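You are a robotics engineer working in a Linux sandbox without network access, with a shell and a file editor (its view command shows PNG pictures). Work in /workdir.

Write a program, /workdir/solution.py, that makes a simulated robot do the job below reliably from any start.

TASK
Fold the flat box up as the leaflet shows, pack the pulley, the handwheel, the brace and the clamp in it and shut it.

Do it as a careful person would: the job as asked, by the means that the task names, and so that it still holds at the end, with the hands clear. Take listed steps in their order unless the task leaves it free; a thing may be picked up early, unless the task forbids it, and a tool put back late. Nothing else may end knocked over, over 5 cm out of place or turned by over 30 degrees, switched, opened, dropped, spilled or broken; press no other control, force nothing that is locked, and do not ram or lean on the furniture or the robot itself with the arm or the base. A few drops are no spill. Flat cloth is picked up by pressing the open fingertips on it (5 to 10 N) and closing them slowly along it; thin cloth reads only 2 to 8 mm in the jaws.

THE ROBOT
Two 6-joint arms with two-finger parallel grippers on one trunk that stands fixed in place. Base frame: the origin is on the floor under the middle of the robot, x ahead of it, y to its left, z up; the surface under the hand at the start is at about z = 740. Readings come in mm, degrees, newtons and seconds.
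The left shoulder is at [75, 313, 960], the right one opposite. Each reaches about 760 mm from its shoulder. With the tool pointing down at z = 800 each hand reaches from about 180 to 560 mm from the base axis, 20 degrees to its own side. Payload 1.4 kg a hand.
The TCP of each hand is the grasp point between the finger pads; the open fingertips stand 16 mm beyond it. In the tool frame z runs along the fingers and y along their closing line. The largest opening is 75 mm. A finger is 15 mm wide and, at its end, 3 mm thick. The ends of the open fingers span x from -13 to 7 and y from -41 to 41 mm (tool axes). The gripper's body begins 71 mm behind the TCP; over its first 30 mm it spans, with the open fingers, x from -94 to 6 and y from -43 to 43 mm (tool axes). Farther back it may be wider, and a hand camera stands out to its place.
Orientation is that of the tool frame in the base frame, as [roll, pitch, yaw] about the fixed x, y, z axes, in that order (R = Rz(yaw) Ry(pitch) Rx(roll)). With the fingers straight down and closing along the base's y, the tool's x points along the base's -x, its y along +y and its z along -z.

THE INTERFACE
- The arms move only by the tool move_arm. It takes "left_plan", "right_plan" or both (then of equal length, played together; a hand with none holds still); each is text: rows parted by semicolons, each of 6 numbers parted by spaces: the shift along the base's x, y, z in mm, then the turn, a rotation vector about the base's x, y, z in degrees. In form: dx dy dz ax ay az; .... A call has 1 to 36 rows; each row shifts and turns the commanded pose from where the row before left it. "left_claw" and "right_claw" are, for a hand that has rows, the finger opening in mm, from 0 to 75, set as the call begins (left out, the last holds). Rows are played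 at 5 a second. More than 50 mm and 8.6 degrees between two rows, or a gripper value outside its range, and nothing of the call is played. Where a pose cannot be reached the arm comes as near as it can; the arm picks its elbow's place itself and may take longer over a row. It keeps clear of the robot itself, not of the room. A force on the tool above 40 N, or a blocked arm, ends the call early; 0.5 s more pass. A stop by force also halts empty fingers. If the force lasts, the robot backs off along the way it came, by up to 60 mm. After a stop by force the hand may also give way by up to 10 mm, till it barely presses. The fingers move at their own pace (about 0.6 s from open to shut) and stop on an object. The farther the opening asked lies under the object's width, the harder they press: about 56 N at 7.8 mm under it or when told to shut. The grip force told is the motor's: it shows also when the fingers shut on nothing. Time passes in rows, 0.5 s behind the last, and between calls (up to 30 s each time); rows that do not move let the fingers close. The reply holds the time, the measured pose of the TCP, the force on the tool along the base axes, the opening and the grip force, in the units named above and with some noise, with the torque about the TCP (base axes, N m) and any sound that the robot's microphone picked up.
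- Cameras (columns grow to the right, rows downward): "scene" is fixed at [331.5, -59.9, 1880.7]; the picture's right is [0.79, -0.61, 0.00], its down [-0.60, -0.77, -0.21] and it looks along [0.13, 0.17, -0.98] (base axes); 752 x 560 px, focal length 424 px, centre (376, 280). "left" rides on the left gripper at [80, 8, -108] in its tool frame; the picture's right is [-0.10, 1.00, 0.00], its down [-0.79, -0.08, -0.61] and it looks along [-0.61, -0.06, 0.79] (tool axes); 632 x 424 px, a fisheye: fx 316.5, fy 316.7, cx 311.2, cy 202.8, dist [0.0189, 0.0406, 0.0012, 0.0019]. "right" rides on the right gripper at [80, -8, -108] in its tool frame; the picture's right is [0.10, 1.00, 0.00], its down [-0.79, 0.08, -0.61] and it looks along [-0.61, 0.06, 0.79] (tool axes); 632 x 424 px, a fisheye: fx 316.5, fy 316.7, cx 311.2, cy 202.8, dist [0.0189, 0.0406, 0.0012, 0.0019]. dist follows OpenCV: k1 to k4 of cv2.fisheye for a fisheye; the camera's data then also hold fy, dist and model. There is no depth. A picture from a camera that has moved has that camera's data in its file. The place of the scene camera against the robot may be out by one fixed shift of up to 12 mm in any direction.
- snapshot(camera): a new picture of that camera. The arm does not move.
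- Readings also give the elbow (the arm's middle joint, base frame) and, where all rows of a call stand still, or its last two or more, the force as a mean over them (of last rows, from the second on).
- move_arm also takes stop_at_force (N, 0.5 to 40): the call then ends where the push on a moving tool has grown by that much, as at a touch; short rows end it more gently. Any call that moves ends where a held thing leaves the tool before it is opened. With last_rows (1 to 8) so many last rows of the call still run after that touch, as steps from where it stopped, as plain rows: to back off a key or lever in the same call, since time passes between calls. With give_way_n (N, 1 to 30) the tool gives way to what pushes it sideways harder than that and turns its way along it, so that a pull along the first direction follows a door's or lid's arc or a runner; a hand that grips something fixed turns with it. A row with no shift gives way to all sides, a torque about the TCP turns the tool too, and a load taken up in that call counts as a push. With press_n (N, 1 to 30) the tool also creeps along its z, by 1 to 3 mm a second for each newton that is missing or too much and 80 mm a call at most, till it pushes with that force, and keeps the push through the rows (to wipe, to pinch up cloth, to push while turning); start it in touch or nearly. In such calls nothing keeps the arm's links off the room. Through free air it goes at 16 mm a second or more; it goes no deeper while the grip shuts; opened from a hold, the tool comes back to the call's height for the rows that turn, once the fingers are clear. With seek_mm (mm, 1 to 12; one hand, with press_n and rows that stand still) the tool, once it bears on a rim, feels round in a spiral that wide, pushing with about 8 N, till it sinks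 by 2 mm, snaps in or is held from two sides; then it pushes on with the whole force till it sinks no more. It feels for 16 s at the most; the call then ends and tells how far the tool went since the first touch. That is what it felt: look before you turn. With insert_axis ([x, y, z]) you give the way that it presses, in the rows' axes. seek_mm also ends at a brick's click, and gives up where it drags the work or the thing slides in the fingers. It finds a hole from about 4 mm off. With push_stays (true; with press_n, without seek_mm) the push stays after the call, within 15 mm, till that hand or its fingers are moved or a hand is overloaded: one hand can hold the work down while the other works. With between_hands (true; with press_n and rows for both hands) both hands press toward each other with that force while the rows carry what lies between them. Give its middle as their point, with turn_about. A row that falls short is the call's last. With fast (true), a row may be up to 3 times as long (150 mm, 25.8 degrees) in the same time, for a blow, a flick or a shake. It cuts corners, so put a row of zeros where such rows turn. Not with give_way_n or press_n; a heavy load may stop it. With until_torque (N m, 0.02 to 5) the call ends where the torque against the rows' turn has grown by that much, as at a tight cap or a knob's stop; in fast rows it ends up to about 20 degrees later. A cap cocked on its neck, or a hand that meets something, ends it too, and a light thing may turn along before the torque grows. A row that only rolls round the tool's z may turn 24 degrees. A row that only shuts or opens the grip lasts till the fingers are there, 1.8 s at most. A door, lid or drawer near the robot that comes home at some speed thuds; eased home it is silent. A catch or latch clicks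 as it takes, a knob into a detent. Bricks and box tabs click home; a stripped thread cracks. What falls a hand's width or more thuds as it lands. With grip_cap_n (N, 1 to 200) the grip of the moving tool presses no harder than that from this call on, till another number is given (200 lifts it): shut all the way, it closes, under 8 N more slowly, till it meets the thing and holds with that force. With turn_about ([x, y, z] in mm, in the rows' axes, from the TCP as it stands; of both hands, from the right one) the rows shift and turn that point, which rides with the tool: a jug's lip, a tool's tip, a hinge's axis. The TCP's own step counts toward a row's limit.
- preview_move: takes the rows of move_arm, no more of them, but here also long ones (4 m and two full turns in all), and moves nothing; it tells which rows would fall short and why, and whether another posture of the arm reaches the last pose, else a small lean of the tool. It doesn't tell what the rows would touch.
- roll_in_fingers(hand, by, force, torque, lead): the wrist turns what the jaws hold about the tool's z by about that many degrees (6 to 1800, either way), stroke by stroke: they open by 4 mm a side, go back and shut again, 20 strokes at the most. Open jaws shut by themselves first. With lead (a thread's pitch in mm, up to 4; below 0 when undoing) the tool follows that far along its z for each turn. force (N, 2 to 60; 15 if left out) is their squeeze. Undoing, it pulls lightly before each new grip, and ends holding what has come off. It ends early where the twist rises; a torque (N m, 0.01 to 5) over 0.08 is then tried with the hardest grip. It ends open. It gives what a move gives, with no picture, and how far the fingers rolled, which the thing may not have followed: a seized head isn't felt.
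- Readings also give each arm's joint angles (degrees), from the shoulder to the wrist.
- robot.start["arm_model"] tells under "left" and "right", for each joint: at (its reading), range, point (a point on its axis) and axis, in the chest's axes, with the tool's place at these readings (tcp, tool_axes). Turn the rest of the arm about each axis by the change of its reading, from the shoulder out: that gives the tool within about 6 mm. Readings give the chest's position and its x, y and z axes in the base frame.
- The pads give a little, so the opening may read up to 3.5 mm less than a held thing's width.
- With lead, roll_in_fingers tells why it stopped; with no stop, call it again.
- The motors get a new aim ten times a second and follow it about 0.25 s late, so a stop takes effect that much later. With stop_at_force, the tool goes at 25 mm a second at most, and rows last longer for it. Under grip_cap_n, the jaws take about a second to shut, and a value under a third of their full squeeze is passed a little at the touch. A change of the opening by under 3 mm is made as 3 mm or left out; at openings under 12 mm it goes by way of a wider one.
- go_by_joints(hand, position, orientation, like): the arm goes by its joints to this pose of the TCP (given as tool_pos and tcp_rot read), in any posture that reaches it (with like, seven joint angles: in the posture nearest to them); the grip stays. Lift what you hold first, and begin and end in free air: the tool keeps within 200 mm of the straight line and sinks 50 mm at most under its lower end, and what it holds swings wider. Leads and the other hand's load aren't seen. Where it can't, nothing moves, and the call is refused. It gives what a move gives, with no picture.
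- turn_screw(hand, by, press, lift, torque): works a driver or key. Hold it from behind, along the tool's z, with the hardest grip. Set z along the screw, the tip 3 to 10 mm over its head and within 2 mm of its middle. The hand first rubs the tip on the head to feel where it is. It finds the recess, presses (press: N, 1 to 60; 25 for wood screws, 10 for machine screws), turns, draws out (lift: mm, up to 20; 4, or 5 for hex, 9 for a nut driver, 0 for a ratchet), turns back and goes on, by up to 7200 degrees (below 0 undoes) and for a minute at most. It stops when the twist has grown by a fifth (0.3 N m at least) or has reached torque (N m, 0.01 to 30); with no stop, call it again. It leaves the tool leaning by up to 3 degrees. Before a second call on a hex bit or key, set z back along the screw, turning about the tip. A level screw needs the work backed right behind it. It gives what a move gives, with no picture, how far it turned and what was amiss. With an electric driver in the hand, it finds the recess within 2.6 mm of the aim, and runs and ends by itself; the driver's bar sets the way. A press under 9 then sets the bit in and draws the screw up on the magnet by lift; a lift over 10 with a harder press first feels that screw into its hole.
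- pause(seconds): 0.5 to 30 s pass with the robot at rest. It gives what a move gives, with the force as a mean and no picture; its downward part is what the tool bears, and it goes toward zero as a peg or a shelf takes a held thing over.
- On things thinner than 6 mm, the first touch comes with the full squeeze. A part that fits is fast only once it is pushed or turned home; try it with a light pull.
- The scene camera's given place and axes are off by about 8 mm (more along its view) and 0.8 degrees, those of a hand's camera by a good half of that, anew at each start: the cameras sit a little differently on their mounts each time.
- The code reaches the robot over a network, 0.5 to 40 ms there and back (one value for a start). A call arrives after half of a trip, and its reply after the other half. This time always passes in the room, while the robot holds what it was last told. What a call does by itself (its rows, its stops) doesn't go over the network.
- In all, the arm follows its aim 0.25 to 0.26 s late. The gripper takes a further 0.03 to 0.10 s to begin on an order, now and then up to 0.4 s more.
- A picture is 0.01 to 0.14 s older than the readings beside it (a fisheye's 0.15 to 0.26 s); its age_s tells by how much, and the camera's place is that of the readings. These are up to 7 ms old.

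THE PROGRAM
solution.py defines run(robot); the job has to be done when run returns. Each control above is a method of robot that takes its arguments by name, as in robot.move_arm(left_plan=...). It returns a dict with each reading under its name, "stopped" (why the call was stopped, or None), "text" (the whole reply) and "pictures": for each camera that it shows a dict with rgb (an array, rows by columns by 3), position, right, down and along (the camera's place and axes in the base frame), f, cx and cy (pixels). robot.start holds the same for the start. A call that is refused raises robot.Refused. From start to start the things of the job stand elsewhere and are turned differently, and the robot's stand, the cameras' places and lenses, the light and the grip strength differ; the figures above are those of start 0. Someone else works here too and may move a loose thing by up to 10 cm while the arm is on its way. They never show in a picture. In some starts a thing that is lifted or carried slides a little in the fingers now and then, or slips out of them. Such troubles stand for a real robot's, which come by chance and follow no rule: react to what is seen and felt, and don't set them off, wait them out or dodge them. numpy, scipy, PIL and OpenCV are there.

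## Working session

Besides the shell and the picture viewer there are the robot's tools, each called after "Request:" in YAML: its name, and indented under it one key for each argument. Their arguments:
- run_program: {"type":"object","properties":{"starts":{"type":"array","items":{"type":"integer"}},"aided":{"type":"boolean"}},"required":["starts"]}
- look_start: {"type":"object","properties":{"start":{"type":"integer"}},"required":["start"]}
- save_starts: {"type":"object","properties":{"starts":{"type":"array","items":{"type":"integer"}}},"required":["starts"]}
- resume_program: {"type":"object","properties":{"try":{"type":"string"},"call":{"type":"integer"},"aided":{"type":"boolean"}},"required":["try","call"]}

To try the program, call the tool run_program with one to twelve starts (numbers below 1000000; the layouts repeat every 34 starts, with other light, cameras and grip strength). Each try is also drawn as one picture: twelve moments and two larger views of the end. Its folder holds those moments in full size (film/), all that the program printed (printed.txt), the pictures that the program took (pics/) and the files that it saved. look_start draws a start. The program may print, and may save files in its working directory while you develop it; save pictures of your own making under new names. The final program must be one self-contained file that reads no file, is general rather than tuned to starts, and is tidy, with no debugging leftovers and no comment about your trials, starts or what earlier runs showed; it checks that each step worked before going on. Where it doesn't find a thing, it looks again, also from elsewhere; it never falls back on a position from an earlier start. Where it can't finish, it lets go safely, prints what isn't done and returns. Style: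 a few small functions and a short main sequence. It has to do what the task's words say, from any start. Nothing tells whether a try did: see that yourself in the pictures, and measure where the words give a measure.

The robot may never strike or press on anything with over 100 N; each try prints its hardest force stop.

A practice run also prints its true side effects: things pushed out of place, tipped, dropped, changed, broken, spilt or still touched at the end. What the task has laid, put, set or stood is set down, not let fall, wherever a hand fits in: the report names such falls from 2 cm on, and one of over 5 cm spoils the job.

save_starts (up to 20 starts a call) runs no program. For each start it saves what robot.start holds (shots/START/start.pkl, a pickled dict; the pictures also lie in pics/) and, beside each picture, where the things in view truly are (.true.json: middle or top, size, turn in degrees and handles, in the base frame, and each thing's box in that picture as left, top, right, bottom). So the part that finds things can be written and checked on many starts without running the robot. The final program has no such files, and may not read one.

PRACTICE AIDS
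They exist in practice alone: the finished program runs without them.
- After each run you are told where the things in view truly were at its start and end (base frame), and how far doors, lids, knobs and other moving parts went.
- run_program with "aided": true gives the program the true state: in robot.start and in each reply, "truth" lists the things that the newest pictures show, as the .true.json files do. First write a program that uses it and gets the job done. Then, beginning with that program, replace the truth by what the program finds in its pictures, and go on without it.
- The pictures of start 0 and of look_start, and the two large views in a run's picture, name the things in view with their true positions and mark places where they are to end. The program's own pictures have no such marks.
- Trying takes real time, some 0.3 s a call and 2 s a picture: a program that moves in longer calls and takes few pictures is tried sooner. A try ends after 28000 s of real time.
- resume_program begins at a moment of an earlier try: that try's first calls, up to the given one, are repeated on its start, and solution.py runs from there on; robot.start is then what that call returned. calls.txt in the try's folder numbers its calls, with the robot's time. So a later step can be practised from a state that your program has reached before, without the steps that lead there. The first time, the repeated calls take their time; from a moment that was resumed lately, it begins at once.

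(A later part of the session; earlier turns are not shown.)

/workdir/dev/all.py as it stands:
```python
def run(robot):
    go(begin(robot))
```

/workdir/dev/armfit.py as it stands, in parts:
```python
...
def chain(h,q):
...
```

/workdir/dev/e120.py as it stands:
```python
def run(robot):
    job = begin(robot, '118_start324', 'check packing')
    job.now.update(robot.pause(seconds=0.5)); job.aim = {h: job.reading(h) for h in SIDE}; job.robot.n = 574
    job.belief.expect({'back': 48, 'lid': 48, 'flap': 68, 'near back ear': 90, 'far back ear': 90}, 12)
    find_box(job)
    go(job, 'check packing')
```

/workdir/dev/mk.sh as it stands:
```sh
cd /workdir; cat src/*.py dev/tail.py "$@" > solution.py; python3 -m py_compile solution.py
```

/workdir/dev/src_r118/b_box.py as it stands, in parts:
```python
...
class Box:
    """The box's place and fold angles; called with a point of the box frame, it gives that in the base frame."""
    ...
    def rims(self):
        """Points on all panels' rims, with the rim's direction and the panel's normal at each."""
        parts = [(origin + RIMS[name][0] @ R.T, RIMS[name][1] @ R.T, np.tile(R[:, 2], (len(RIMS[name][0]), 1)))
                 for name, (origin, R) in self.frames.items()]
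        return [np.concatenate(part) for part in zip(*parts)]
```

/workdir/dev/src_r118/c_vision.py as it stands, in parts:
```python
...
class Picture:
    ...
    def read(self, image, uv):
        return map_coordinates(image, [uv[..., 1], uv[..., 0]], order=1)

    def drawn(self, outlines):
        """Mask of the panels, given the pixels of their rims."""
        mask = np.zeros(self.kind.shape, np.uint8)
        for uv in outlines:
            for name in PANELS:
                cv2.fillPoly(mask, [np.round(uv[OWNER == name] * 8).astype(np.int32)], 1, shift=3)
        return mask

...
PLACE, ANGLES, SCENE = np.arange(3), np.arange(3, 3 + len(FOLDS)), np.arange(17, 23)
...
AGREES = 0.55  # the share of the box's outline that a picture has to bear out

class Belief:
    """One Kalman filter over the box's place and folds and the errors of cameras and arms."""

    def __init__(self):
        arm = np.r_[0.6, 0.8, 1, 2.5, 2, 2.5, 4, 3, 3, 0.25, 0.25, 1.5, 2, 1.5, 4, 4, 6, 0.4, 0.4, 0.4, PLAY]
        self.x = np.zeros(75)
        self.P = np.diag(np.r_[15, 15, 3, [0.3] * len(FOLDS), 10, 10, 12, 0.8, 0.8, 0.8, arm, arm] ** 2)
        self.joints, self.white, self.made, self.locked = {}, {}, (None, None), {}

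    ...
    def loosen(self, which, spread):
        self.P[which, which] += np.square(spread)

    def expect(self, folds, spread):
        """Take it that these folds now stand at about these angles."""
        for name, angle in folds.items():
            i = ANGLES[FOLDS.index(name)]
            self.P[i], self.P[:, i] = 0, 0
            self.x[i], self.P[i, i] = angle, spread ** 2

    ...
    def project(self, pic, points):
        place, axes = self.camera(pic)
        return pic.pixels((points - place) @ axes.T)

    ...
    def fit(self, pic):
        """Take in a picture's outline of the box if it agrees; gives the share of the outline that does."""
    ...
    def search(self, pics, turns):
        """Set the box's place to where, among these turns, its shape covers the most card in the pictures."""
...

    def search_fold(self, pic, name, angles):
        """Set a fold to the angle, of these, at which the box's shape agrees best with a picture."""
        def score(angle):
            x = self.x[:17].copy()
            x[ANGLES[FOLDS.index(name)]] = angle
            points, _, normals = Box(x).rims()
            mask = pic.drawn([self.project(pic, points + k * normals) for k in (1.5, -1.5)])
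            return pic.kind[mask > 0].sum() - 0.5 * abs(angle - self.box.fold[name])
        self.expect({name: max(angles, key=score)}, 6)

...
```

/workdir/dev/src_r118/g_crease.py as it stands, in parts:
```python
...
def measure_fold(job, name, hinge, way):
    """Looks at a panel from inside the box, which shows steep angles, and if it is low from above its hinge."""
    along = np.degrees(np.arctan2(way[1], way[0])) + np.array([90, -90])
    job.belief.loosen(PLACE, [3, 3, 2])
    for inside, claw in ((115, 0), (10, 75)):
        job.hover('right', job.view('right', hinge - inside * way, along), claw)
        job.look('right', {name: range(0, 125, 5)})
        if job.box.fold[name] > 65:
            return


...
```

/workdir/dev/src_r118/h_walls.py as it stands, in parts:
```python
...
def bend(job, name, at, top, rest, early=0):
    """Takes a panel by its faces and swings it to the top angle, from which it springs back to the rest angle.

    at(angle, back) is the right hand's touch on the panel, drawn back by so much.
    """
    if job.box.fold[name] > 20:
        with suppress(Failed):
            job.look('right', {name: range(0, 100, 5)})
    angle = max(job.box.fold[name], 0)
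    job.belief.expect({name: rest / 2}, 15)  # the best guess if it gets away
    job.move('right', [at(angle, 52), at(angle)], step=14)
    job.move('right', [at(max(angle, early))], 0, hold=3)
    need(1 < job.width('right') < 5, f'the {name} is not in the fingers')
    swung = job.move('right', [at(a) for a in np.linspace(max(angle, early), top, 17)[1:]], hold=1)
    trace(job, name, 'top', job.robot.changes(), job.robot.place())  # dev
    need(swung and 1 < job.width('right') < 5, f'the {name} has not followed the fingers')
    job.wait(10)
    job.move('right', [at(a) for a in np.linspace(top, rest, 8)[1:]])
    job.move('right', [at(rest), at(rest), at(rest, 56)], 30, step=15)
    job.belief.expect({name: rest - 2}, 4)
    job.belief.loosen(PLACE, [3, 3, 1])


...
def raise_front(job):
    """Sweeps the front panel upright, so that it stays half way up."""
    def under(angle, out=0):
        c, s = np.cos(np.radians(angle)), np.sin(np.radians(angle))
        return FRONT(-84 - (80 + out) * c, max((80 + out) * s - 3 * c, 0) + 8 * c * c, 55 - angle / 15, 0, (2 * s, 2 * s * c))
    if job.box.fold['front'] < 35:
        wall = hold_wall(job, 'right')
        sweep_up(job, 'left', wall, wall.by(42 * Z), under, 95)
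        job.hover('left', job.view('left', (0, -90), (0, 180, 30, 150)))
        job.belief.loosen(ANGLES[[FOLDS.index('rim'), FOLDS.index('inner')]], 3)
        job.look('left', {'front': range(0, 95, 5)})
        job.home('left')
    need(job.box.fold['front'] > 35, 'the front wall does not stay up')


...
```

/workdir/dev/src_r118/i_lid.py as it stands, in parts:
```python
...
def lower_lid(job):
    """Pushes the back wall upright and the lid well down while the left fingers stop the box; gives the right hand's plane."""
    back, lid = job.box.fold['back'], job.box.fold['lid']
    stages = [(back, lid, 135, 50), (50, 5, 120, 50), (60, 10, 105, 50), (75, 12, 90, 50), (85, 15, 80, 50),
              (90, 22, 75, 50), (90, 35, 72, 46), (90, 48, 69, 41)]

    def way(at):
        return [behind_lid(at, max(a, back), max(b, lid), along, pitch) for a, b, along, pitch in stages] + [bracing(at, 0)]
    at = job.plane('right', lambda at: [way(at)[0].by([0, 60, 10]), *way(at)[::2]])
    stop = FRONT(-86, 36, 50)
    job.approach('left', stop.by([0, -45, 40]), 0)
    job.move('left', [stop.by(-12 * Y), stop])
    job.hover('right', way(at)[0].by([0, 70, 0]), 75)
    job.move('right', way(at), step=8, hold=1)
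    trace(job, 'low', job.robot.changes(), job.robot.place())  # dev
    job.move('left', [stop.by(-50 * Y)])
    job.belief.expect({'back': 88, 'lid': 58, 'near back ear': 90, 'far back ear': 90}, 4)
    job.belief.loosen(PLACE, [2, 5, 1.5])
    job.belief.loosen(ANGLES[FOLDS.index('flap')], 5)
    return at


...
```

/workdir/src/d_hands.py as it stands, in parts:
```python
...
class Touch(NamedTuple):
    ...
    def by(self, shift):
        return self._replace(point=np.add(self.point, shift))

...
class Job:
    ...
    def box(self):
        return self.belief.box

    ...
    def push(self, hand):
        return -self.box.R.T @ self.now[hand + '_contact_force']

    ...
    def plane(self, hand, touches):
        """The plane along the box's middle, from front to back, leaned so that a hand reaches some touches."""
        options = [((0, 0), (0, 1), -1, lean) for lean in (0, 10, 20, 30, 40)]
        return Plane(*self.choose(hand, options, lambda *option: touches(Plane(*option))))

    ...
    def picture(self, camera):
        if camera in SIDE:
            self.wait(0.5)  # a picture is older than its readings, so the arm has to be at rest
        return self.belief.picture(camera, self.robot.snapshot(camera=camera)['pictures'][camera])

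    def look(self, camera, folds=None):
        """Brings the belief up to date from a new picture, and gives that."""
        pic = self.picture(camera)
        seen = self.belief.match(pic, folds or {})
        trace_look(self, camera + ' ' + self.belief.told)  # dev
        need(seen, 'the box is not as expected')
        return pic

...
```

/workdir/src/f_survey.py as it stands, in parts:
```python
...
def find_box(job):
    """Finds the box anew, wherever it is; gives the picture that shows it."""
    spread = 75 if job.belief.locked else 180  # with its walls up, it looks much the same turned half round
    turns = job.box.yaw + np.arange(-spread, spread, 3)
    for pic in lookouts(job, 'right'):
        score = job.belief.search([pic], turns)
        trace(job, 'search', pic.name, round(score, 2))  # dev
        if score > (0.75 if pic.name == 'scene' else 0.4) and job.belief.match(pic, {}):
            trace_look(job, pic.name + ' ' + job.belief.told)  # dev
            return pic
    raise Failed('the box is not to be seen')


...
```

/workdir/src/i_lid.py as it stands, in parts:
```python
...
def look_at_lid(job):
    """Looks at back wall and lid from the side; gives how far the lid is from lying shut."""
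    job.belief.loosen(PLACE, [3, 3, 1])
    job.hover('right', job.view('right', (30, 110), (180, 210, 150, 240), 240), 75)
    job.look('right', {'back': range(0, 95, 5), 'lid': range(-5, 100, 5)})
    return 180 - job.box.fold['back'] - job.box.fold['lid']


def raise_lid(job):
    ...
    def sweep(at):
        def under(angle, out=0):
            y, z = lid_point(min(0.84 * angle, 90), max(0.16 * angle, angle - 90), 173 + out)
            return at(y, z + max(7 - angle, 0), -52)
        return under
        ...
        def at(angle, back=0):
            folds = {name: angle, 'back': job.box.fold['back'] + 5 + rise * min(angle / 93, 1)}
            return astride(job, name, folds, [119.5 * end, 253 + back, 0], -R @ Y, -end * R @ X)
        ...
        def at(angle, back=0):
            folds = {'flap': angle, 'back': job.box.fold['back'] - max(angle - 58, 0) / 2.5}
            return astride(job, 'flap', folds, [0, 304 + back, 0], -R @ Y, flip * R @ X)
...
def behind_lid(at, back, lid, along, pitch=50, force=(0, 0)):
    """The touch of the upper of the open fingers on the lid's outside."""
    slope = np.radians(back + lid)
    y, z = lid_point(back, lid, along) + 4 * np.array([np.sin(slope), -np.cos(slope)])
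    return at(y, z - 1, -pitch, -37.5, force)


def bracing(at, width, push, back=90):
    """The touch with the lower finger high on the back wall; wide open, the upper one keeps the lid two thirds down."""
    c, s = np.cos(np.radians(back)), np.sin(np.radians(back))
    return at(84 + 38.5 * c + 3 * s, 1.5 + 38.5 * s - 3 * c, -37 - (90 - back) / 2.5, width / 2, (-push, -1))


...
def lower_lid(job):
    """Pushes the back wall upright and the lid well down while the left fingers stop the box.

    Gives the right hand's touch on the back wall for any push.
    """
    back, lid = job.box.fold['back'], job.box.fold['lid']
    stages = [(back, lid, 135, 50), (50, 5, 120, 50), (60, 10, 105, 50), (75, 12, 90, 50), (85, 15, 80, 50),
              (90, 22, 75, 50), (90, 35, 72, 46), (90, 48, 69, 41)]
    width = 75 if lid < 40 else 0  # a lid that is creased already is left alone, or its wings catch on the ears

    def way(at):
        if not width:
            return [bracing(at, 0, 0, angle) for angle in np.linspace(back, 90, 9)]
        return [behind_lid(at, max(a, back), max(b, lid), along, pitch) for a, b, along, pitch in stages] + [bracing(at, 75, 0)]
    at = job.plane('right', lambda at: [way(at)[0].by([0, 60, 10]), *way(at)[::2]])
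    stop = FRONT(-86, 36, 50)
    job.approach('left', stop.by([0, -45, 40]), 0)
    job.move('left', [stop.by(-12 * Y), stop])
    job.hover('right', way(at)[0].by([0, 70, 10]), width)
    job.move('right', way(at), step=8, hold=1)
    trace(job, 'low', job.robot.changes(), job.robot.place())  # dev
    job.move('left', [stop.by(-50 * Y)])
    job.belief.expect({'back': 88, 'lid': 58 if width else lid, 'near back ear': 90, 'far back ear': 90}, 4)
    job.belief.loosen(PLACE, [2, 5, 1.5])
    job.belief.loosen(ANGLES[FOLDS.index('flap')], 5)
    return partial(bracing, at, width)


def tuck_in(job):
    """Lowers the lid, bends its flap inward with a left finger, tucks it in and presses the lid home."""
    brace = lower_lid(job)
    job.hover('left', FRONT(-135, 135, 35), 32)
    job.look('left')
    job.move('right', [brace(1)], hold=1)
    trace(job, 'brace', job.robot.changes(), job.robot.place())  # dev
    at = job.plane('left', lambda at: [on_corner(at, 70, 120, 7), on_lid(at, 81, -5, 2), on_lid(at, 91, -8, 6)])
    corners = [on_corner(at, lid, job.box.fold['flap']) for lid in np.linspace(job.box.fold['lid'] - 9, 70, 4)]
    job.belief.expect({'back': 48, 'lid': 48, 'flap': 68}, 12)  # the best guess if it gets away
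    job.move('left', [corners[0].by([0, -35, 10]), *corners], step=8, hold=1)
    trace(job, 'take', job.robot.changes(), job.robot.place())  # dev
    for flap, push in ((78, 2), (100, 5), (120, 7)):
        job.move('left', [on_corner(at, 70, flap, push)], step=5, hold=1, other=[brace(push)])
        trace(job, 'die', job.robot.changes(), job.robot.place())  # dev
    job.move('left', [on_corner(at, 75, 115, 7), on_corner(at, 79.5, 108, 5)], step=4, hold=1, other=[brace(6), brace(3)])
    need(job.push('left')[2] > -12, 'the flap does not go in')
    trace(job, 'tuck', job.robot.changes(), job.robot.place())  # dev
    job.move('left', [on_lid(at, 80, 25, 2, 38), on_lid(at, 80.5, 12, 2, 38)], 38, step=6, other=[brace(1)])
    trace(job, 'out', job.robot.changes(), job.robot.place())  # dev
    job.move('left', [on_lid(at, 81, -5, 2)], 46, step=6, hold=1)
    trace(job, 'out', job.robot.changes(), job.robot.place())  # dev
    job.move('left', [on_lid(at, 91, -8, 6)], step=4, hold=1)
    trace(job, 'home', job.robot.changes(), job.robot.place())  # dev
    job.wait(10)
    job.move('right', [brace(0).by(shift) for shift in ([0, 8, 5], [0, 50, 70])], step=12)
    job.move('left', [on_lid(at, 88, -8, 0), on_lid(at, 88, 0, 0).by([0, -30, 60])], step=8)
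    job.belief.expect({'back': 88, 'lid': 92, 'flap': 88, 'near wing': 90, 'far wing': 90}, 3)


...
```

Request:
resume_program:
  try: "118_start324"
  call: 573
  aided: true

```text
start 324: the program ran to its end; ended at 2049 s after 277 calls; force stops 1, the hardest at 44 N; side effects: order tray was pushed out of place; picture: runs/120_start324/film.png
truly, at the start (base frame, mm): flat box middle [517.0, -354.0, 741.0], turned -161.0 degrees; pulley middle [380.0, 63.0, 753.0], turned -113.0 degrees; flat box inside top [517.0, -355.0, 743.0], turned -161.0 degrees; handwheel middle [350.0, -8.0, 753.0], turned -103.0 degrees; brace middle [452.0, 33.0, 753.0], turned -121.0 degrees; clamp middle [422.0, -39.0, 753.0], turned -88.0 degrees; flat box right front ear middle [366.0, -290.0, 741.0], turned to -0.0 degrees (shut 90.0, open 0.0); flat box inner wall middle [462.0, -201.0, 741.0], turned to -0.0 degrees (shut 90.0, open 0.0); flat box wall top middle [471.0, -226.0, 741.0], turned to -0.0 degrees (shut 90.0, open 0.0); flat box front wall middle [480.0, -252.0, 741.0], turned to -0.0 degrees (shut 90.0, open 0.0); order tray middle [401.0, 12.0, 745.0], turned -113.0 degrees; flat box right side middle [403.0, -394.0, 741.0], turned to 0.0 degrees (shut 90.0, open 0.0); fan carrier middle [636.0, 439.0, 764.0], turned 0.0 degrees; flat box left front ear middle [594.0, -210.0, 741.0], turned to -0.0 degrees (shut 90.0, open 0.0)
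truly, at the end (base frame, mm): flat box middle [363.0, -143.0, 741.0], turned -179.0 degrees; pulley middle [407.0, -201.0, 752.0], turned -163.0 degrees; flat box inside top [363.0, -145.0, 743.0], turned -179.0 degrees; handwheel middle [324.0, -202.0, 752.0], turned -155.0 degrees; brace middle [319.0, -171.0, 752.0], turned -172.0 degrees; clamp middle [405.0, -156.0, 752.0], turned -83.0 degrees; flat box right lid wing middle [272.0, -220.0, 855.0], turned to 87.6 degrees (shut 90.0, open 0.0); flat box lid middle [365.0, -238.0, 856.0], turned to 51.2 degrees (shut 90.0, open 0.0); flat box lid flap middle [364.0, -200.0, 934.0], turned to 74.2 degrees (shut 90.0, open 0.0); flat box right back ear middle [294.0, -225.0, 766.0], turned to 88.4 degrees (shut 90.0, open 0.0); flat box back wall middle [365.0, -242.0, 761.0], turned to 52.2 degrees (shut 90.0, open 0.0); flat box left lid wing middle [457.0, -218.0, 855.0], turned to 88.6 degrees (shut 90.0, open 0.0); flat box left back ear middle [434.0, -223.0, 766.0], turned to 88.5 degrees (shut 90.0, open 0.0); flat box right side middle [266.0, -144.0, 766.0], turned to 89.1 degrees (shut 90.0, open 0.0); fan carrier middle [636.0, 439.0, 764.0], turned 0.0 degrees; folded teal t-shirt middle [461.0, -841.0, 771.0], turned -89.0 degrees
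truly, parts that move: flat box right front ear turns from 90 (shut) to 0 (open) degrees: -0 at the start, -0 to 89.8 on the way, 89.6 at the end; flat box inner wall turns from 90 (shut) to 0 (open) degrees: -0 at the start, -0 to 92.3 on the way, 92.1 at the end; flat box wall top turns from 90 (shut) to 0 (open) degrees: -0 at the start, -0 to 91 on the way, 87.1 at the end; flat box front wall turns from 90 (shut) to 0 (open) degrees: -0 at the start, -0 to 90.3 on the way, 89.4 at the end; flat box right side turns from 90 (shut) to 0 (open) degrees: 0 at the start, 0 to 89.3 on the way, 89.1 at the end; flat box left front ear turns from 90 (shut) to 0 (open) degrees: -0 at the start, -0 to -0 on the way, -0 at the end; flat box lid flap turns from 90 (shut) to 0 (open) degrees: 58.5 at the start, 58.2 to 131.6 on the way, 74.2 at the end; flat box right lid wing turns from 90 (shut) to 0 (open) degrees: 89.9 at the start, 87.6 to 89.9 on the way, 87.6 at the end
shut: the box is not as expected
shut: the lid does not stay shut
shut: the lid does not stay shut
shut: the box is not as expected
shut: the box is not as expected
```

```bash
cd /workdir; cut -c1-230 runs/120_start324/moves.txt | head -110
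```

```text
575 search scene 0.88
575 look scene 0.85/0.5 [ 344.2 -175.2  178.7] err [-3.5 -5.2 -0.7] {'lid': (49, 56), 'flap': (64, 74), 'near wing': (94, 88)}
575 choose carry l [11, [[50, -81], [0, -1], 1, 0]] 11
576 hold_wall l [ 49 -90  80] F [ 0  0 -1] w 57.2 g 0   {'back': 52, 'lid': 56, 'flap': 74, 'near wing': 88, 'far wing': 89, 'near back ear': 88, 'far back ear': 88}
578 look left 0.78/None [ 344.  -175.5  178.6] err [-3.7 -5.5 -0.7] {'lid': (49, 56), 'flap': (64, 74), 'near wing': (94, 88)}
579 hold_wall l [ 48 -80  17] F [-3  4 -1] w 57.2 g 0   
580 hold_wall l [ 49 -80  18] F [-1  3  1] w 8.6 g 53   
581 carry l [ 36 -62  31] F [ 3 -3  1] w 8.6 g 53   
582 let_wall_go l [ 50 -83  18] F [0 0 0] w 8.6 g 53   
583 let_wall_go l [ 48 -81  77] F [0 0 1] w 39.5 g 0   
585 look left 0.94/0.5 [ 354.7 -193.7  179.8] err [-5.7 -5.  -0.5] {'lid': (50, 56), 'flap': (64, 74), 'near wing': (94, 88)}
586 shut l [ 108 -695  183] F [1 1 0] w 39.5 g 0   {'back': 50}
587 look_at_lid r [109 155 240] F [ 2  1 -1] w 74.6 g 0   
589 look right 1.00/0.5 [ 356.1 -193.4  180.1] err [-3.9 -4.4  0.1] {'near wing': (94, 88)}
589 gape 75.6 104.1
589 choose plane r [[0, 0], [0, 1], -1, 0] 16
590 lower_lid l [  -2 -131   76] F [ 0 -1 -2] w 0.0 g 41   
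592 look left 0.91/0.5 [ 354.9 -193.   180. ] err [-5.5 -4.3 -0.3] {'near wing': (92, 88)}
593 lower_lid l [  0 -87  36] F [-2  1 -2] w 0.0 g 41   
594 lower_lid r [  0 185  36] F [-1  2 -1] w 0.0 g 39   
595 lower_lid r [-1 93 34] F [ 1 -2  2] w 0.0 g 39   {'back': 72, 'lid': 54}
595 low  [ 361. -187. -179.]
596 lower_lid l [  -2 -136   35] F [ 1 -1  1] w 0.0 g 40   {'back': 65}
597 tuck_in l [  -1 -135  134] F [1 0 1] w 32.0 g 0   
599 look left 0.56/None [ 354.7 -187.9  179.3] err [-6.6 -6.2 -1. ] {'back': (88, 65), 'near wing': (92, 88)}
600 tuck_in r [ 1 90 36] F [ 2 -2  2] w 0.0 g 40   
600 brace  [ 362. -172.  178.]
600 choose plane l [[0, 0], [0, 1], -1, 20] 12
601 tuck_in l [  0 -70  88] F [ 1 -2  1] w 32.0 g 0   
601 take  [ 361.9 -171.1  178. ]
602 tuck_in l [ -1 -62  92] F [-1  1  1] w 32.0 g 0   
602 tuck_in r [ 1 88 38] F [-1  0  1] w 0.0 g 39   
602 die  [ 362.4 -168.   177.6]
603 tuck_in l [ -2 -44  96] F [-2  3 -1] w 32.0 g 0   {'back': 63}
603 tuck_in r [ 2 82 41] F [ 1 -1  2] w 0.0 g 39   {'back': 63}
603 die  [ 363.8 -160.   175.9]
604 tuck_in l [ -4 -23  99] F [-3  4  1] w 32.0 g 0   {'back': 61, 'lid': 51}
604 tuck_in r [ 2 77 44] F [ 2 -1  2] w 0.0 g 40   {'back': 61, 'lid': 51}
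604 die  [ 365. -151.  174.]
605 tuck_in l [ -1 -46  70] F [ 1 -3  1] w 32.0 g 0   {'back': 52}
605 tuck_in r [ 0 83 41] F [ 0 -1 -1] w 0.0 g 40   {'back': 52}
605 tuck  [ 365.  -150.8  174.4]
606 tuck_in l [  1 -68  65] F [-3  6  0] w 38.0 g 0   {'back': 50}
606 tuck_in r [ 0 87 39] F [-2  1  0] w 0.0 g 39   {'back': 50}
606 out  [ 365.  -150.8  174.4]
607 tuck_in l [  0 -70  71] F [-3  5  1] w 46.0 g 0   
607 out  [ 365.  -150.8  174.4]
608 tuck_in l [  1 -73  44] F [-3  4 -1] w 46.0 g 0   
608 home  [ 365.  -150.8  174.4]
610 tuck_in r [ -1 139 106] F [2 0 1] w 0.0 g 39   
611 tuck_in l [  -1 -102  112] F [ 2 -3  0] w 46.0 g 0   
612 shut l [ 112 -689  184] F [2 3 0] w 46.0 g 0   
613 look_at_lid r [108 157 239] F [ 2 -1 -2] w 74.9 g 0   
615 look right 0.71/None [ 356.7 -176.4  175.9] err [ -8.3 -25.6   1.5] {'back': (80, 50), 'lid': (21, 51), 'flap': (90, 74)}
615 gape 79.1 101.19999999999999
615 choose plane r [[0, 0], [0, 1], -1, 0] 10
616 lower_lid l [  -2 -132   77] F [ 0  0 -1] w 0.0 g 41   
618 look left 0.53/3 [ 356.7 -176.4  175.9] err [ -8.2 -25.8   1.5] {'back': (80, 50), 'lid': (21, 51), 'flap': (90, 74)}
618 MISHAP shut the box is not as expected  [ 364.9 -150.6  174.4]
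619 withdraw l [  -4 -169  129] F [ 1 -1  1] w 20.0 g 0   
620 withdraw l [ 156 -670  186] F [0 1 0] w 20.0 g 0   
621 withdraw r [ 95 327 187] F [ 0  0 -1] w 74.9 g 0   
622 search scene 0.96
622 look scene 0.56/None [ 359.2 -173.1  173.6] err [ -5.9 -22.3  -0.8] {'back': (80, 50), 'lid': (20, 51), 'flap': (90, 74)}
623 look_at_lid r [120 110 239] F [ 1  0 -1] w 74.9 g 0   
625 look right 0.79/None [ 357.  -166.5  174. ] err [ -8.  -15.5   0. ] {'back': (62, 50), 'lid': (40, 51), 'flap': (90, 74)}
625 gape 77.5 101.19999999999999
625 choose plane r [[0, 0], [0, 1], -1, 0] 36
626 lower_lid l [  -2 -133   76] F [ 0 -1  0] w 0.0 g 41   
628 look left 0.69/None [ 355.3 -151.8  173.7] err [-9.6 -1.2 -0.7] {'back': (62, 50), 'lid': (40, 51), 'flap': (88, 74)}
629 lower_lid l [  -2 -133   75] F [ 0  0 -1] w 0.0 g 40   
631 look left 0.70/None [ 355.3 -151.6  173.8] err [-9.7 -0.9 -0.6] {'back': (62, 50), 'lid': (40, 51), 'flap': (88, 74)}
632 lower_lid l [ -1 -89  37] F [-2  1 -1] w 0.0 g 41   
633 lower_lid r [ -1 176  41] F [0 0 0] w 0.0 g 41   
634 lower_lid r [-2 92 35] F [ 1 -3  2] w 0.0 g 40   {'back': 77}
634 low  [ 366. -146.  174.]
635 lower_lid l [  -1 -138   34] F [ 1 -1  0] w 0.0 g 41   {'back': 65}
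636 tuck_in l [  -2 -137  134] F [0 1 2] w 32.0 g 0   
638 look left 0.89/0.5 [ 361.5 -145.8  170.7] err [-7.2 -8.2 -2. ] {'back': (75, 65), 'lid': (41, 51), 'flap': (86, 74), 'far wing': (93, 89)}
639 tuck_in r [-1 89 37] F [2 0 1] w 0.0 g 41   
639 brace  [ 372. -126.  171.]
639 choose plane l [[0, 0], [0, 1], -1, 10] 14
640 tuck_in l [ -2 -40 186] F [ 0  0 -2] w 32.0 g 0  ['left hand out of reach, approached as far as the arm can: row 14 (row 14: joint 4 at its end (1 is at the shou'] {'back': 63}
640 take  [ 371.9 -125.8  170.7]
641 tuck_in l [ -1 -62  91] F [-6  2 -1] w 32.0 g 0   
641 tuck_in r [-1 86 40] F [-2  0  0] w 0.0 g 41   
641 die  [ 374. -121.  170.]
642 tuck_in l [ -1 -45  92] F [-2  1 -1] w 32.0 g 0   
642 tuck_in r [ 0 81 43] F [1 0 1] w 0.0 g 41   
642 die  [ 374.  -114.6  170.3]
643 tuck_in l [ -4 -26  94] F [-2  2  2] w 32.0 g 0   {'back': 61}
643 tuck_in r [-1 77 45] F [-2  0  0] w 0.0 g 41   {'back': 61}
643 die  [ 375. -110.  171.]
644 tuck_in l [  0 -48  67] F [0 0 0] w 32.0 g 0   {'back': 56}
644 tuck_in r [-1 82 42] F [ 1 -1  0] w 0.0 g 41   {'back': 56}
644 tuck  [ 375.4 -110.2  170.8]
645 tuck_in l [  1 -66  66] F [ 1 -1  0] w 38.0 g 0   {'back': 52}
645 tuck_in r [-1 85 40] F [-2  1 -1] w 0.0 g 41   {'back': 52}
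645 out  [ 375.3 -110.1  170.9]
646 tuck_in l [  0 -69  71] F [-3  2  0] w 46.0 g 0   
646 out  [ 375.3 -110.1  170.9]
647 tuck_in l [  1 -71  44] F [ 8 -7  1] w 46.0 g 0   
647 home  [ 375.4 -110.2  170.8]
649 tuck_in r [ -1 137 110] F [ 5 -2  1] w 0.0 g 41   
650 tuck_in l [   0 -100  113] F [ 4 -3 -1] w 46.0 g 0   
651 shut l [ 217 -618  184] F [0 1 0] w 46.0 g 0   
652 look_at_lid r [119 109 241] F [1 0 0] w 74.6 g 0   
654 look right 0.75/None [ 368.1 -125.7  170.4] err [ -6.9 -15.7  -0.6] {'back': (63, 52), 'lid': (42, 51), 'flap': (88, 74)}
654 gape 75.6 103.3
654 choose plane r [[0, 0], [0, 1], -1, 0] 39
```

```bash
cd /workdir; python3 - <<'E'
def sub(path, a, b):
    s=open(path).read(); assert s.count(a)==1, (path, a, s.count(a)); open(path,'w').write(s.replace(a,b))
s=open('src/c_vision.py').read()
a=s.index('    def search_fold(')
s=s[:a]+'''    def search_folds(self, pic, guesses):
        """Set some folds to that of these guesses at which the box's shape agrees best with a picture."""
        def score(guess):
            points, _, normals = Box([*self.x[PLACE], *(self.box.fold | guess).values()]).rims()
            mask = pic.drawn([self.project(pic, points + k * normals) for k in (1.5, -1.5)])
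            return pic.kind[mask > 0].sum() - sum(abs(angle - self.box.fold[name]) for name, angle in guess.items()) / 2
        self.expect(max(guesses, key=score), 6)

    def match(self, pic, guesses=()):
        """Takes in a picture, doubting ever more of what was believed; tells whether it shows the box.

        guesses: the angles that some folds may have come to.
        """
        before, fits, given = (self.x.copy(), self.P.copy()), [], [guesses] if guesses else []
        any_fold = [any_of(name, self.box.fold[name] + np.arange(-45, 46, 5))
                    for name in FOLDS if name not in self.locked and not (guesses and name in guesses[0])]
        for spread, sought, doubt in ((0.5, given, 0), (6, given, 0.04), (None, given, 0.08), (3, given + any_fold, 0.2)):
            self.x, self.P = map(np.copy, before)
            if spread:
                self.loosen(PLACE, [spread, spread, spread / 4])
            else:
                self.search([pic], self.box.yaw + np.arange(-40, 41, 2))
            for _ in range(2 if sought else 1):
                for some in sought:
                    self.search_folds(pic, some)
                share = self.fit(pic)
            fits.append((share - doubt, self.x, self.P))
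            share, x, P = max(fits, key=lambda fit: fit[0])
            if share > (0.8 if spread else AGREES):
                break
        self.x, self.P = (x, P) if share > AGREES else before
        self.told = '%.2f/%s' % (share, spread)  # dev
        return share > AGREES
'''
s=s.replace('''class Belief:''','''def any_of(name, angles):
    return [{name: angle} for angle in angles]


class Belief:''')
open('src/c_vision.py','w').write(s)
sub('src/d_hands.py','def look(self, camera, folds=None):','def look(self, camera, guesses=()):')
sub('src/d_hands.py','match(pic, folds or {})','match(pic, guesses)')
sub('src/f_survey.py','match(pic, {})','match(pic)')
sub('src/g_crease.py','{name: range(0, 125, 5)}','any_of(name, range(0, 125, 5))')
sub('src/h_walls.py','{name: range(0, 100, 5)}','any_of(name, range(0, 100, 5))')
sub('src/h_walls.py',"{'front': range(0, 95, 5)}","any_of('front', range(0, 95, 5))")
sub('src/i_lid.py',"""    job.look('right', {'back': range(0, 95, 5), 'lid': range(-5, 100, 5)})
""","""    at_rest = chain(product(range(0, 66, 6), range(-2, 71, 6)), product([88], range(72, 96, 4)))
    job.look('right', [{'back': back, 'lid': lid} for back, lid in at_rest])
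""")
sub('src/i_lid.py','''def bracing(at, width, push, back=90):
    """The touch with the lower finger high on the back wall; wide open, the upper one keeps the lid two thirds down."""
    c, s = np.cos(np.radians(back)), np.sin(np.radians(back))
    return at(84 + 38.5 * c + 3 * s, 1.5 + 38.5 * s - 3 * c, -37 - (90 - back) / 2.5, width / 2, (-push, -1))
''','''def bracing(at, push, back=90, pitch=37):
    """The touch with the lower finger high on the back wall, where the upper one keeps the lid two thirds down."""
    c, s = np.cos(np.radians(back)), np.sin(np.radians(back))
    return at(84 + 38.5 * c + 3 * s, 1.5 + 38.5 * s - 3 * c, -pitch, 37.5, (-push, -1))
''')
sub('src/i_lid.py','''    width = 75 if lid < 40 else 0  # a lid that is creased already is left alone, or its wings catch on the ears

    def way(at):
        if not width:
            return [bracing(at, 0, 0, angle) for angle in np.linspace(back, 90, 9)]
        return [behind_lid(at, max(a, back), max(b, lid), along, pitch) for a, b, along, pitch in stages] + [bracing(at, 75, 0)]
''','''
    def way(at):
        if lid > 35:  # with its crease set, the lid is pushed last, or its wings catch on the ears
            return [bracing(at, *stage) for stage in ((0, back, 72), (2, 65, 72), (4, 78, 70), (5, 90, 60), (3, 90, 48), (0,))]
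        return [behind_lid(at, max(a, back), max(b, lid), along, pitch) for a, b, along, pitch in stages] + [bracing(at, 0)]
''')
sub('src/i_lid.py',"way(at)[0].by([0, 70, 10]), width)","way(at)[0].by([0, 70, 0]), 75)")
sub('src/i_lid.py',"58 if width else lid","58")
sub('src/i_lid.py',"    return partial(bracing, at, width)","    return at")
sub('src/i_lid.py','''    """Pushes the back wall upright and the lid well down while the left fingers stop the box.

    Gives the right hand's touch on the back wall for any push.
    """''','''    """Pushes the back wall upright and the lid well down while the left fingers stop the box; gives the right hand's plane."""''')
sub('src/i_lid.py',"brace = lower_lid(job)","brace = partial(bracing, lower_lid(job))")
E
grep -n "search_fold\b\|\.match(\|look(" dev/*.py | head; sh dev/mk.sh dev/e120.py
```

```text
dev/b1.py:8:        m=re.match(r'(\d+) (bite|let_go|push_over) r \[\s*(-?\d+)\s+(-?\d+)\s+(-?\d+)\] F \[\s*(-?\d+)\s+(-?\d+)\s+(-?\d+)\] w (\S+) g (\d+)(.*)',l)
dev/b1.py:18:        m=re.match(r'\d+ (far|near) side (\S+) truly (\S+)',l)
dev/bites.py:6:        m=re.match(r'\d+ (\w+) r \[\s*(-?\d+)\s+(-?\d+)\s+(-?\d+)\] F \[\s*(-?\d+)\s+(-?\d+)\s+(-?\d+)\] w ([\d.]+) g (\d+)(.*)',l)
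dev/dry.py:28:    def look(self, *a): pass
dev/e10.py:4:        crease(d, *a); home(d, 'right'); look(d)
dev/e11.py:4:    sweep(d, B(-96.5, 40, 0), -x, 48.2, 140, 'far'); un(); home(d, 'left'); home(d, 'right'); B = look(d)
dev/e11.py:6:    sweep(d, B(96.5, 40, 0), x, 48.2, 140, 'near'); un(); home(d, 'left'); home(d, 'right'); B = look(d)
dev/e11.py:10:    sweep(d, B(0, 290, 0), y, 39.2, 178, 'flap'); un(); home(d, 'left'); home(d, 'right'); B = look(d)
dev/e20.py:4:    ear(d, 'left', 1, -1); look(d); ear(d, 'left', -1, -1); un(); home(d, 'right'); B = look(d)
dev/e20.py:6:    ear(d, 'right', 1, 1); ear(d, 'right', -1, 1); un(); home(d, 'right'); home(d, 'left'); look(d); say(angles(d))
```

Request:
resume_program:
  try: "118_start324"
  call: 573
  aided: true

```text
start 324: the program ran to its end; ended at 1474 s after 51 calls; force stops 0; side effects: none; picture: runs/121_start324/film.png
truly, at the start (base frame, mm): flat box middle [517.0, -354.0, 741.0], turned -161.0 degrees; pulley middle [380.0, 63.0, 753.0], turned -113.0 degrees; flat box inside top [517.0, -355.0, 743.0], turned -161.0 degrees; handwheel middle [350.0, -8.0, 753.0], turned -103.0 degrees; brace middle [452.0, 33.0, 753.0], turned -121.0 degrees; clamp middle [422.0, -39.0, 753.0], turned -88.0 degrees; flat box right front ear middle [366.0, -290.0, 741.0], turned to -0.0 degrees (shut 90.0, open 0.0); flat box inner wall middle [462.0, -201.0, 741.0], turned to -0.0 degrees (shut 90.0, open 0.0); flat box wall top middle [471.0, -226.0, 741.0], turned to -0.0 degrees (shut 90.0, open 0.0); flat box front wall middle [480.0, -252.0, 741.0], turned to -0.0 degrees (shut 90.0, open 0.0); order tray middle [401.0, 12.0, 745.0], turned -113.0 degrees; flat box right side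 middle [403.0, -394.0, 741.0], turned to 0.0 degrees (shut 90.0, open 0.0); fan carrier middle [636.0, 439.0, 764.0], turned 0.0 degrees; flat box left front ear middle [594.0, -210.0, 741.0], turned to -0.0 degrees (shut 90.0, open 0.0)
truly, at the end (base frame, mm): flat box middle [357.0, -177.0, 741.0], turned 177.0 degrees; flat box inside top [357.0, -179.0, 743.0], turned 177.0 degrees; flat box right back ear middle [283.0, -254.0, 766.0], turned to 89.4 degrees (shut 90.0, open 0.0); flat box back wall middle [352.0, -262.0, 766.0], turned to 87.6 degrees (shut 90.0, open 0.0); flat box right lid wing middle [264.0, -176.0, 768.0], turned to 87.8 degrees (shut 90.0, open 0.0); flat box lid middle [357.0, -184.0, 786.0], turned to 94.8 degrees (shut 90.0, open 0.0); flat box right side middle [261.0, -172.0, 766.0], turned to 89.6 degrees (shut 90.0, open 0.0); flat box left side middle [454.0, -183.0, 766.0], turned to 89.6 degrees (shut 90.0, open 0.0); fan carrier middle [636.0, 439.0, 764.0], turned 0.0 degrees; flat box wall top middle [362.0, -96.0, 790.0], turned to 88.8 degrees (shut 90.0, open 0.0); flat box lid flap middle [361.0, -105.0, 763.0], turned to 84.9 degrees (shut 90.0, open 0.0); flat box inner wall middle [362.0, -100.0, 766.0], turned to 90.3 degrees (shut 90.0, open 0.0); folded teal t-shirt middle [461.0, -841.0, 771.0], turned -89.0 degrees; flat box front wall middle [362.0, -93.0, 766.0], turned to 89.4 degrees (shut 90.0, open 0.0)
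truly, parts that move: flat box right front ear turns from 90 (shut) to 0 (open) degrees: -0 at the start, -0 to 89.6 on the way, 89.6 at the end; flat box inner wall turns from 90 (shut) to 0 (open) degrees: -0 at the start, -0 to 90.5 on the way, 90.3 at the end; flat box wall top turns from 90 (shut) to 0 (open) degrees: -0 at the start, -0 to 90.2 on the way, 88.8 at the end; flat box front wall turns from 90 (shut) to 0 (open) degrees: -0 at the start, -0 to 89.5 on the way, 89.4 at the end; flat box right side turns from 90 (shut) to 0 (open) degrees: 0 at the start, 0 to 89.6 on the way, 89.6 at the end; flat box left front ear turns from 90 (shut) to 0 (open) degrees: -0 at the start, -0 to -0 on the way, -0 at the end; flat box right lid wing turns from 90 (shut) to 0 (open) degrees: 87.8 at the start, 87.7 to 87.8 on the way, 87.8 at the end; flat box lid turns from 90 (shut) to 0 (open) degrees: 55.6 at the start, 54 to 94.8 on the way, 94.8 at the end
```

```bash
cd /workdir; cut -c1-230 runs/121_start324/moves.txt | sed -n 12,70p; sh dev/mk.sh dev/all.py
```

```text
586 shut l [ 114 -692  184] F [ 0  2 -1] w 39.5 g 0   {'lid': 54}
587 look_at_lid r [108 155 240] F [-1  0  0] w 74.6 g 0   
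589 look right 0.97/0.5 [ 353.2 -192.2  179.6] err [-3.8 -4.2 -0.4] {'lid': (57, 54), 'flap': (69, 74), 'near wing': (93, 88)}
589 gape 76.8 102.8
589 choose plane r [[0, 0], [0, 1], -1, 20] 14
590 lower_lid l [  -1 -131   76] F [-3  2 -2] w 0.0 g 41   
592 look left 0.92/0.5 [ 351.4 -192.2  179.5] err [-5.2 -4.  -0.2] {'lid': (57, 54), 'near wing': (93, 88)}
593 lower_lid l [  0 -87  36] F [-2  2 -2] w 0.0 g 41   
594 lower_lid r [  0 172  60] F [-2  1 -1] w 74.6 g 0   
595 lower_lid r [-1 58 62] F [2 0 0] w 74.6 g 0   {'back': 84, 'lid': 70}
595 low  [ 358. -185.  180.]
596 lower_lid l [  -2 -136   35] F [ 1 -1  1] w 0.0 g 41   
597 tuck_in l [   0 -135  135] F [0 1 0] w 32.0 g 0   
599 look left 1.00/0.5 [ 350.1 -189.1  179.3] err [-8.2 -4.1 -0.6] {'near wing': (93, 88)}
600 tuck_in r [ 0 58 62] F [ 1 -2  1] w 74.6 g 0   
600 brace  [ 357.4 -183.8  179.7]
600 choose plane l [[0, 0], [0, 1], -1, 20] 13
601 tuck_in l [  0 -68  89] F [ 2 -3  0] w 32.0 g 0   {'back': 86, 'lid': 77}
601 take  [ 357. -184.  180.]
602 tuck_in l [  0 -65  90] F [-3  3  0] w 32.0 g 1   {'flap': 77}
602 tuck_in r [ 1 57 62] F [-3  1  0] w 74.6 g 1   {'flap': 77}
602 die  [ 357. -183.  179.]
603 tuck_in l [ -1 -51  91] F [ 1  2 -1] w 32.2 g 1   {'lid': 75, 'flap': 108}
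603 tuck_in r [ 2 55 62] F [-3 -1 -3] w 74.9 g 0   {'lid': 75, 'flap': 108}
603 die  [ 359. -182.  178.]
604 tuck_in l [ -2 -34  92] F [ 2  2 -2] w 32.2 g 1   {'lid': 72, 'flap': 135}
604 tuck_in r [ 4 54 62] F [-1 -2  1] w 74.9 g 2   {'lid': 72, 'flap': 135}
604 die  [ 359. -182.  177.]
605 tuck_in l [ -3 -44  72] F [ 1 -2 -1] w 32.2 g 1   {'lid': 79}
605 tuck_in r [ 4 53 63] F [ 1 -2  1] w 74.6 g 0   {'lid': 79}
605 tuck  [ 357.8 -179.7  176.6]
606 tuck_in l [ -1 -65  67] F [-1  0  0] w 39.3 g 0   {'lid': 85, 'flap': 91}
606 tuck_in r [ 2 56 62] F [0 0 0] w 74.6 g 0   {'lid': 85, 'flap': 91}
606 out  [ 357.1 -177.1  176.7]
607 tuck_in l [ -1 -68  71] F [-2  3  0] w 46.3 g 0   
607 out  [ 357.1 -177.1  176.7]
608 tuck_in l [  1 -70  51] F [-2  4 -9] w 46.0 g 0   {'back': 89, 'lid': 93, 'flap': 87, 'near back ear': 91, 'far back ear': 91}
608 home  [ 357.1 -177.1  176.7]
610 tuck_in r [  1 109 129] F [1 2 1] w 74.6 g 0   {'far side': 90}
611 tuck_in l [  -1 -101  113] F [ 2 -4  1] w 46.3 g 0   
612 shut l [ 109 -690  182] F [ 1  2 -1] w 46.3 g 0   
613 look_at_lid r [109 156 239] F [ 0  0 -1] w 74.6 g 0   
615 look right 0.96/0.5 [ 351.7 -183.3  176.2] err [-5.3 -6.  -0.5] {'lid': (90, 94)}
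615 gape 1.9 181.4
616 press_lid r [ 91 318 184] F [-2  1  0] w 74.6 g 0   
617 press_lid l [  0 -57 102] F [-1  1  0] w 0.0 g 41   
618 press_lid l [ -1 -59  44] F [-3  2 -4] w 0.0 g 41   {'lid': 95, 'flap': 85}
619 press_lid l [ -1 -57  98] F [0 1 2] w 0.0 g 41   
620 shut l [ 147 -678  185] F [2 1 0] w 0.0 g 41   {'near back ear': 89}
621 look_at_lid r [108 155 239] F [ 1  0 -1] w 74.6 g 0   
623 look right 0.96/0.5 [ 351.2 -182.8  176.2] err [-5.8 -5.8 -0.8] {'lid': (90, 95), 'flap': (88, 85)}
623 gape 1.9 182.39999999999998
623 == shut t=1469 [ 357. -177.  177.] {'front': 89, 'rim': 89, 'inner': 90, 'back': 88, 'lid': 95, 'flap': 85, 'near side': 90, 'far side': 90, 'near wing': 88, 'far wing': 89, 'near front ear': 90, 'far front ear': 90, 'near bac
623 ALL DONE
624 withdraw r [ 91 317 185] F [-1  0 -1] w 74.6 g 0   
```

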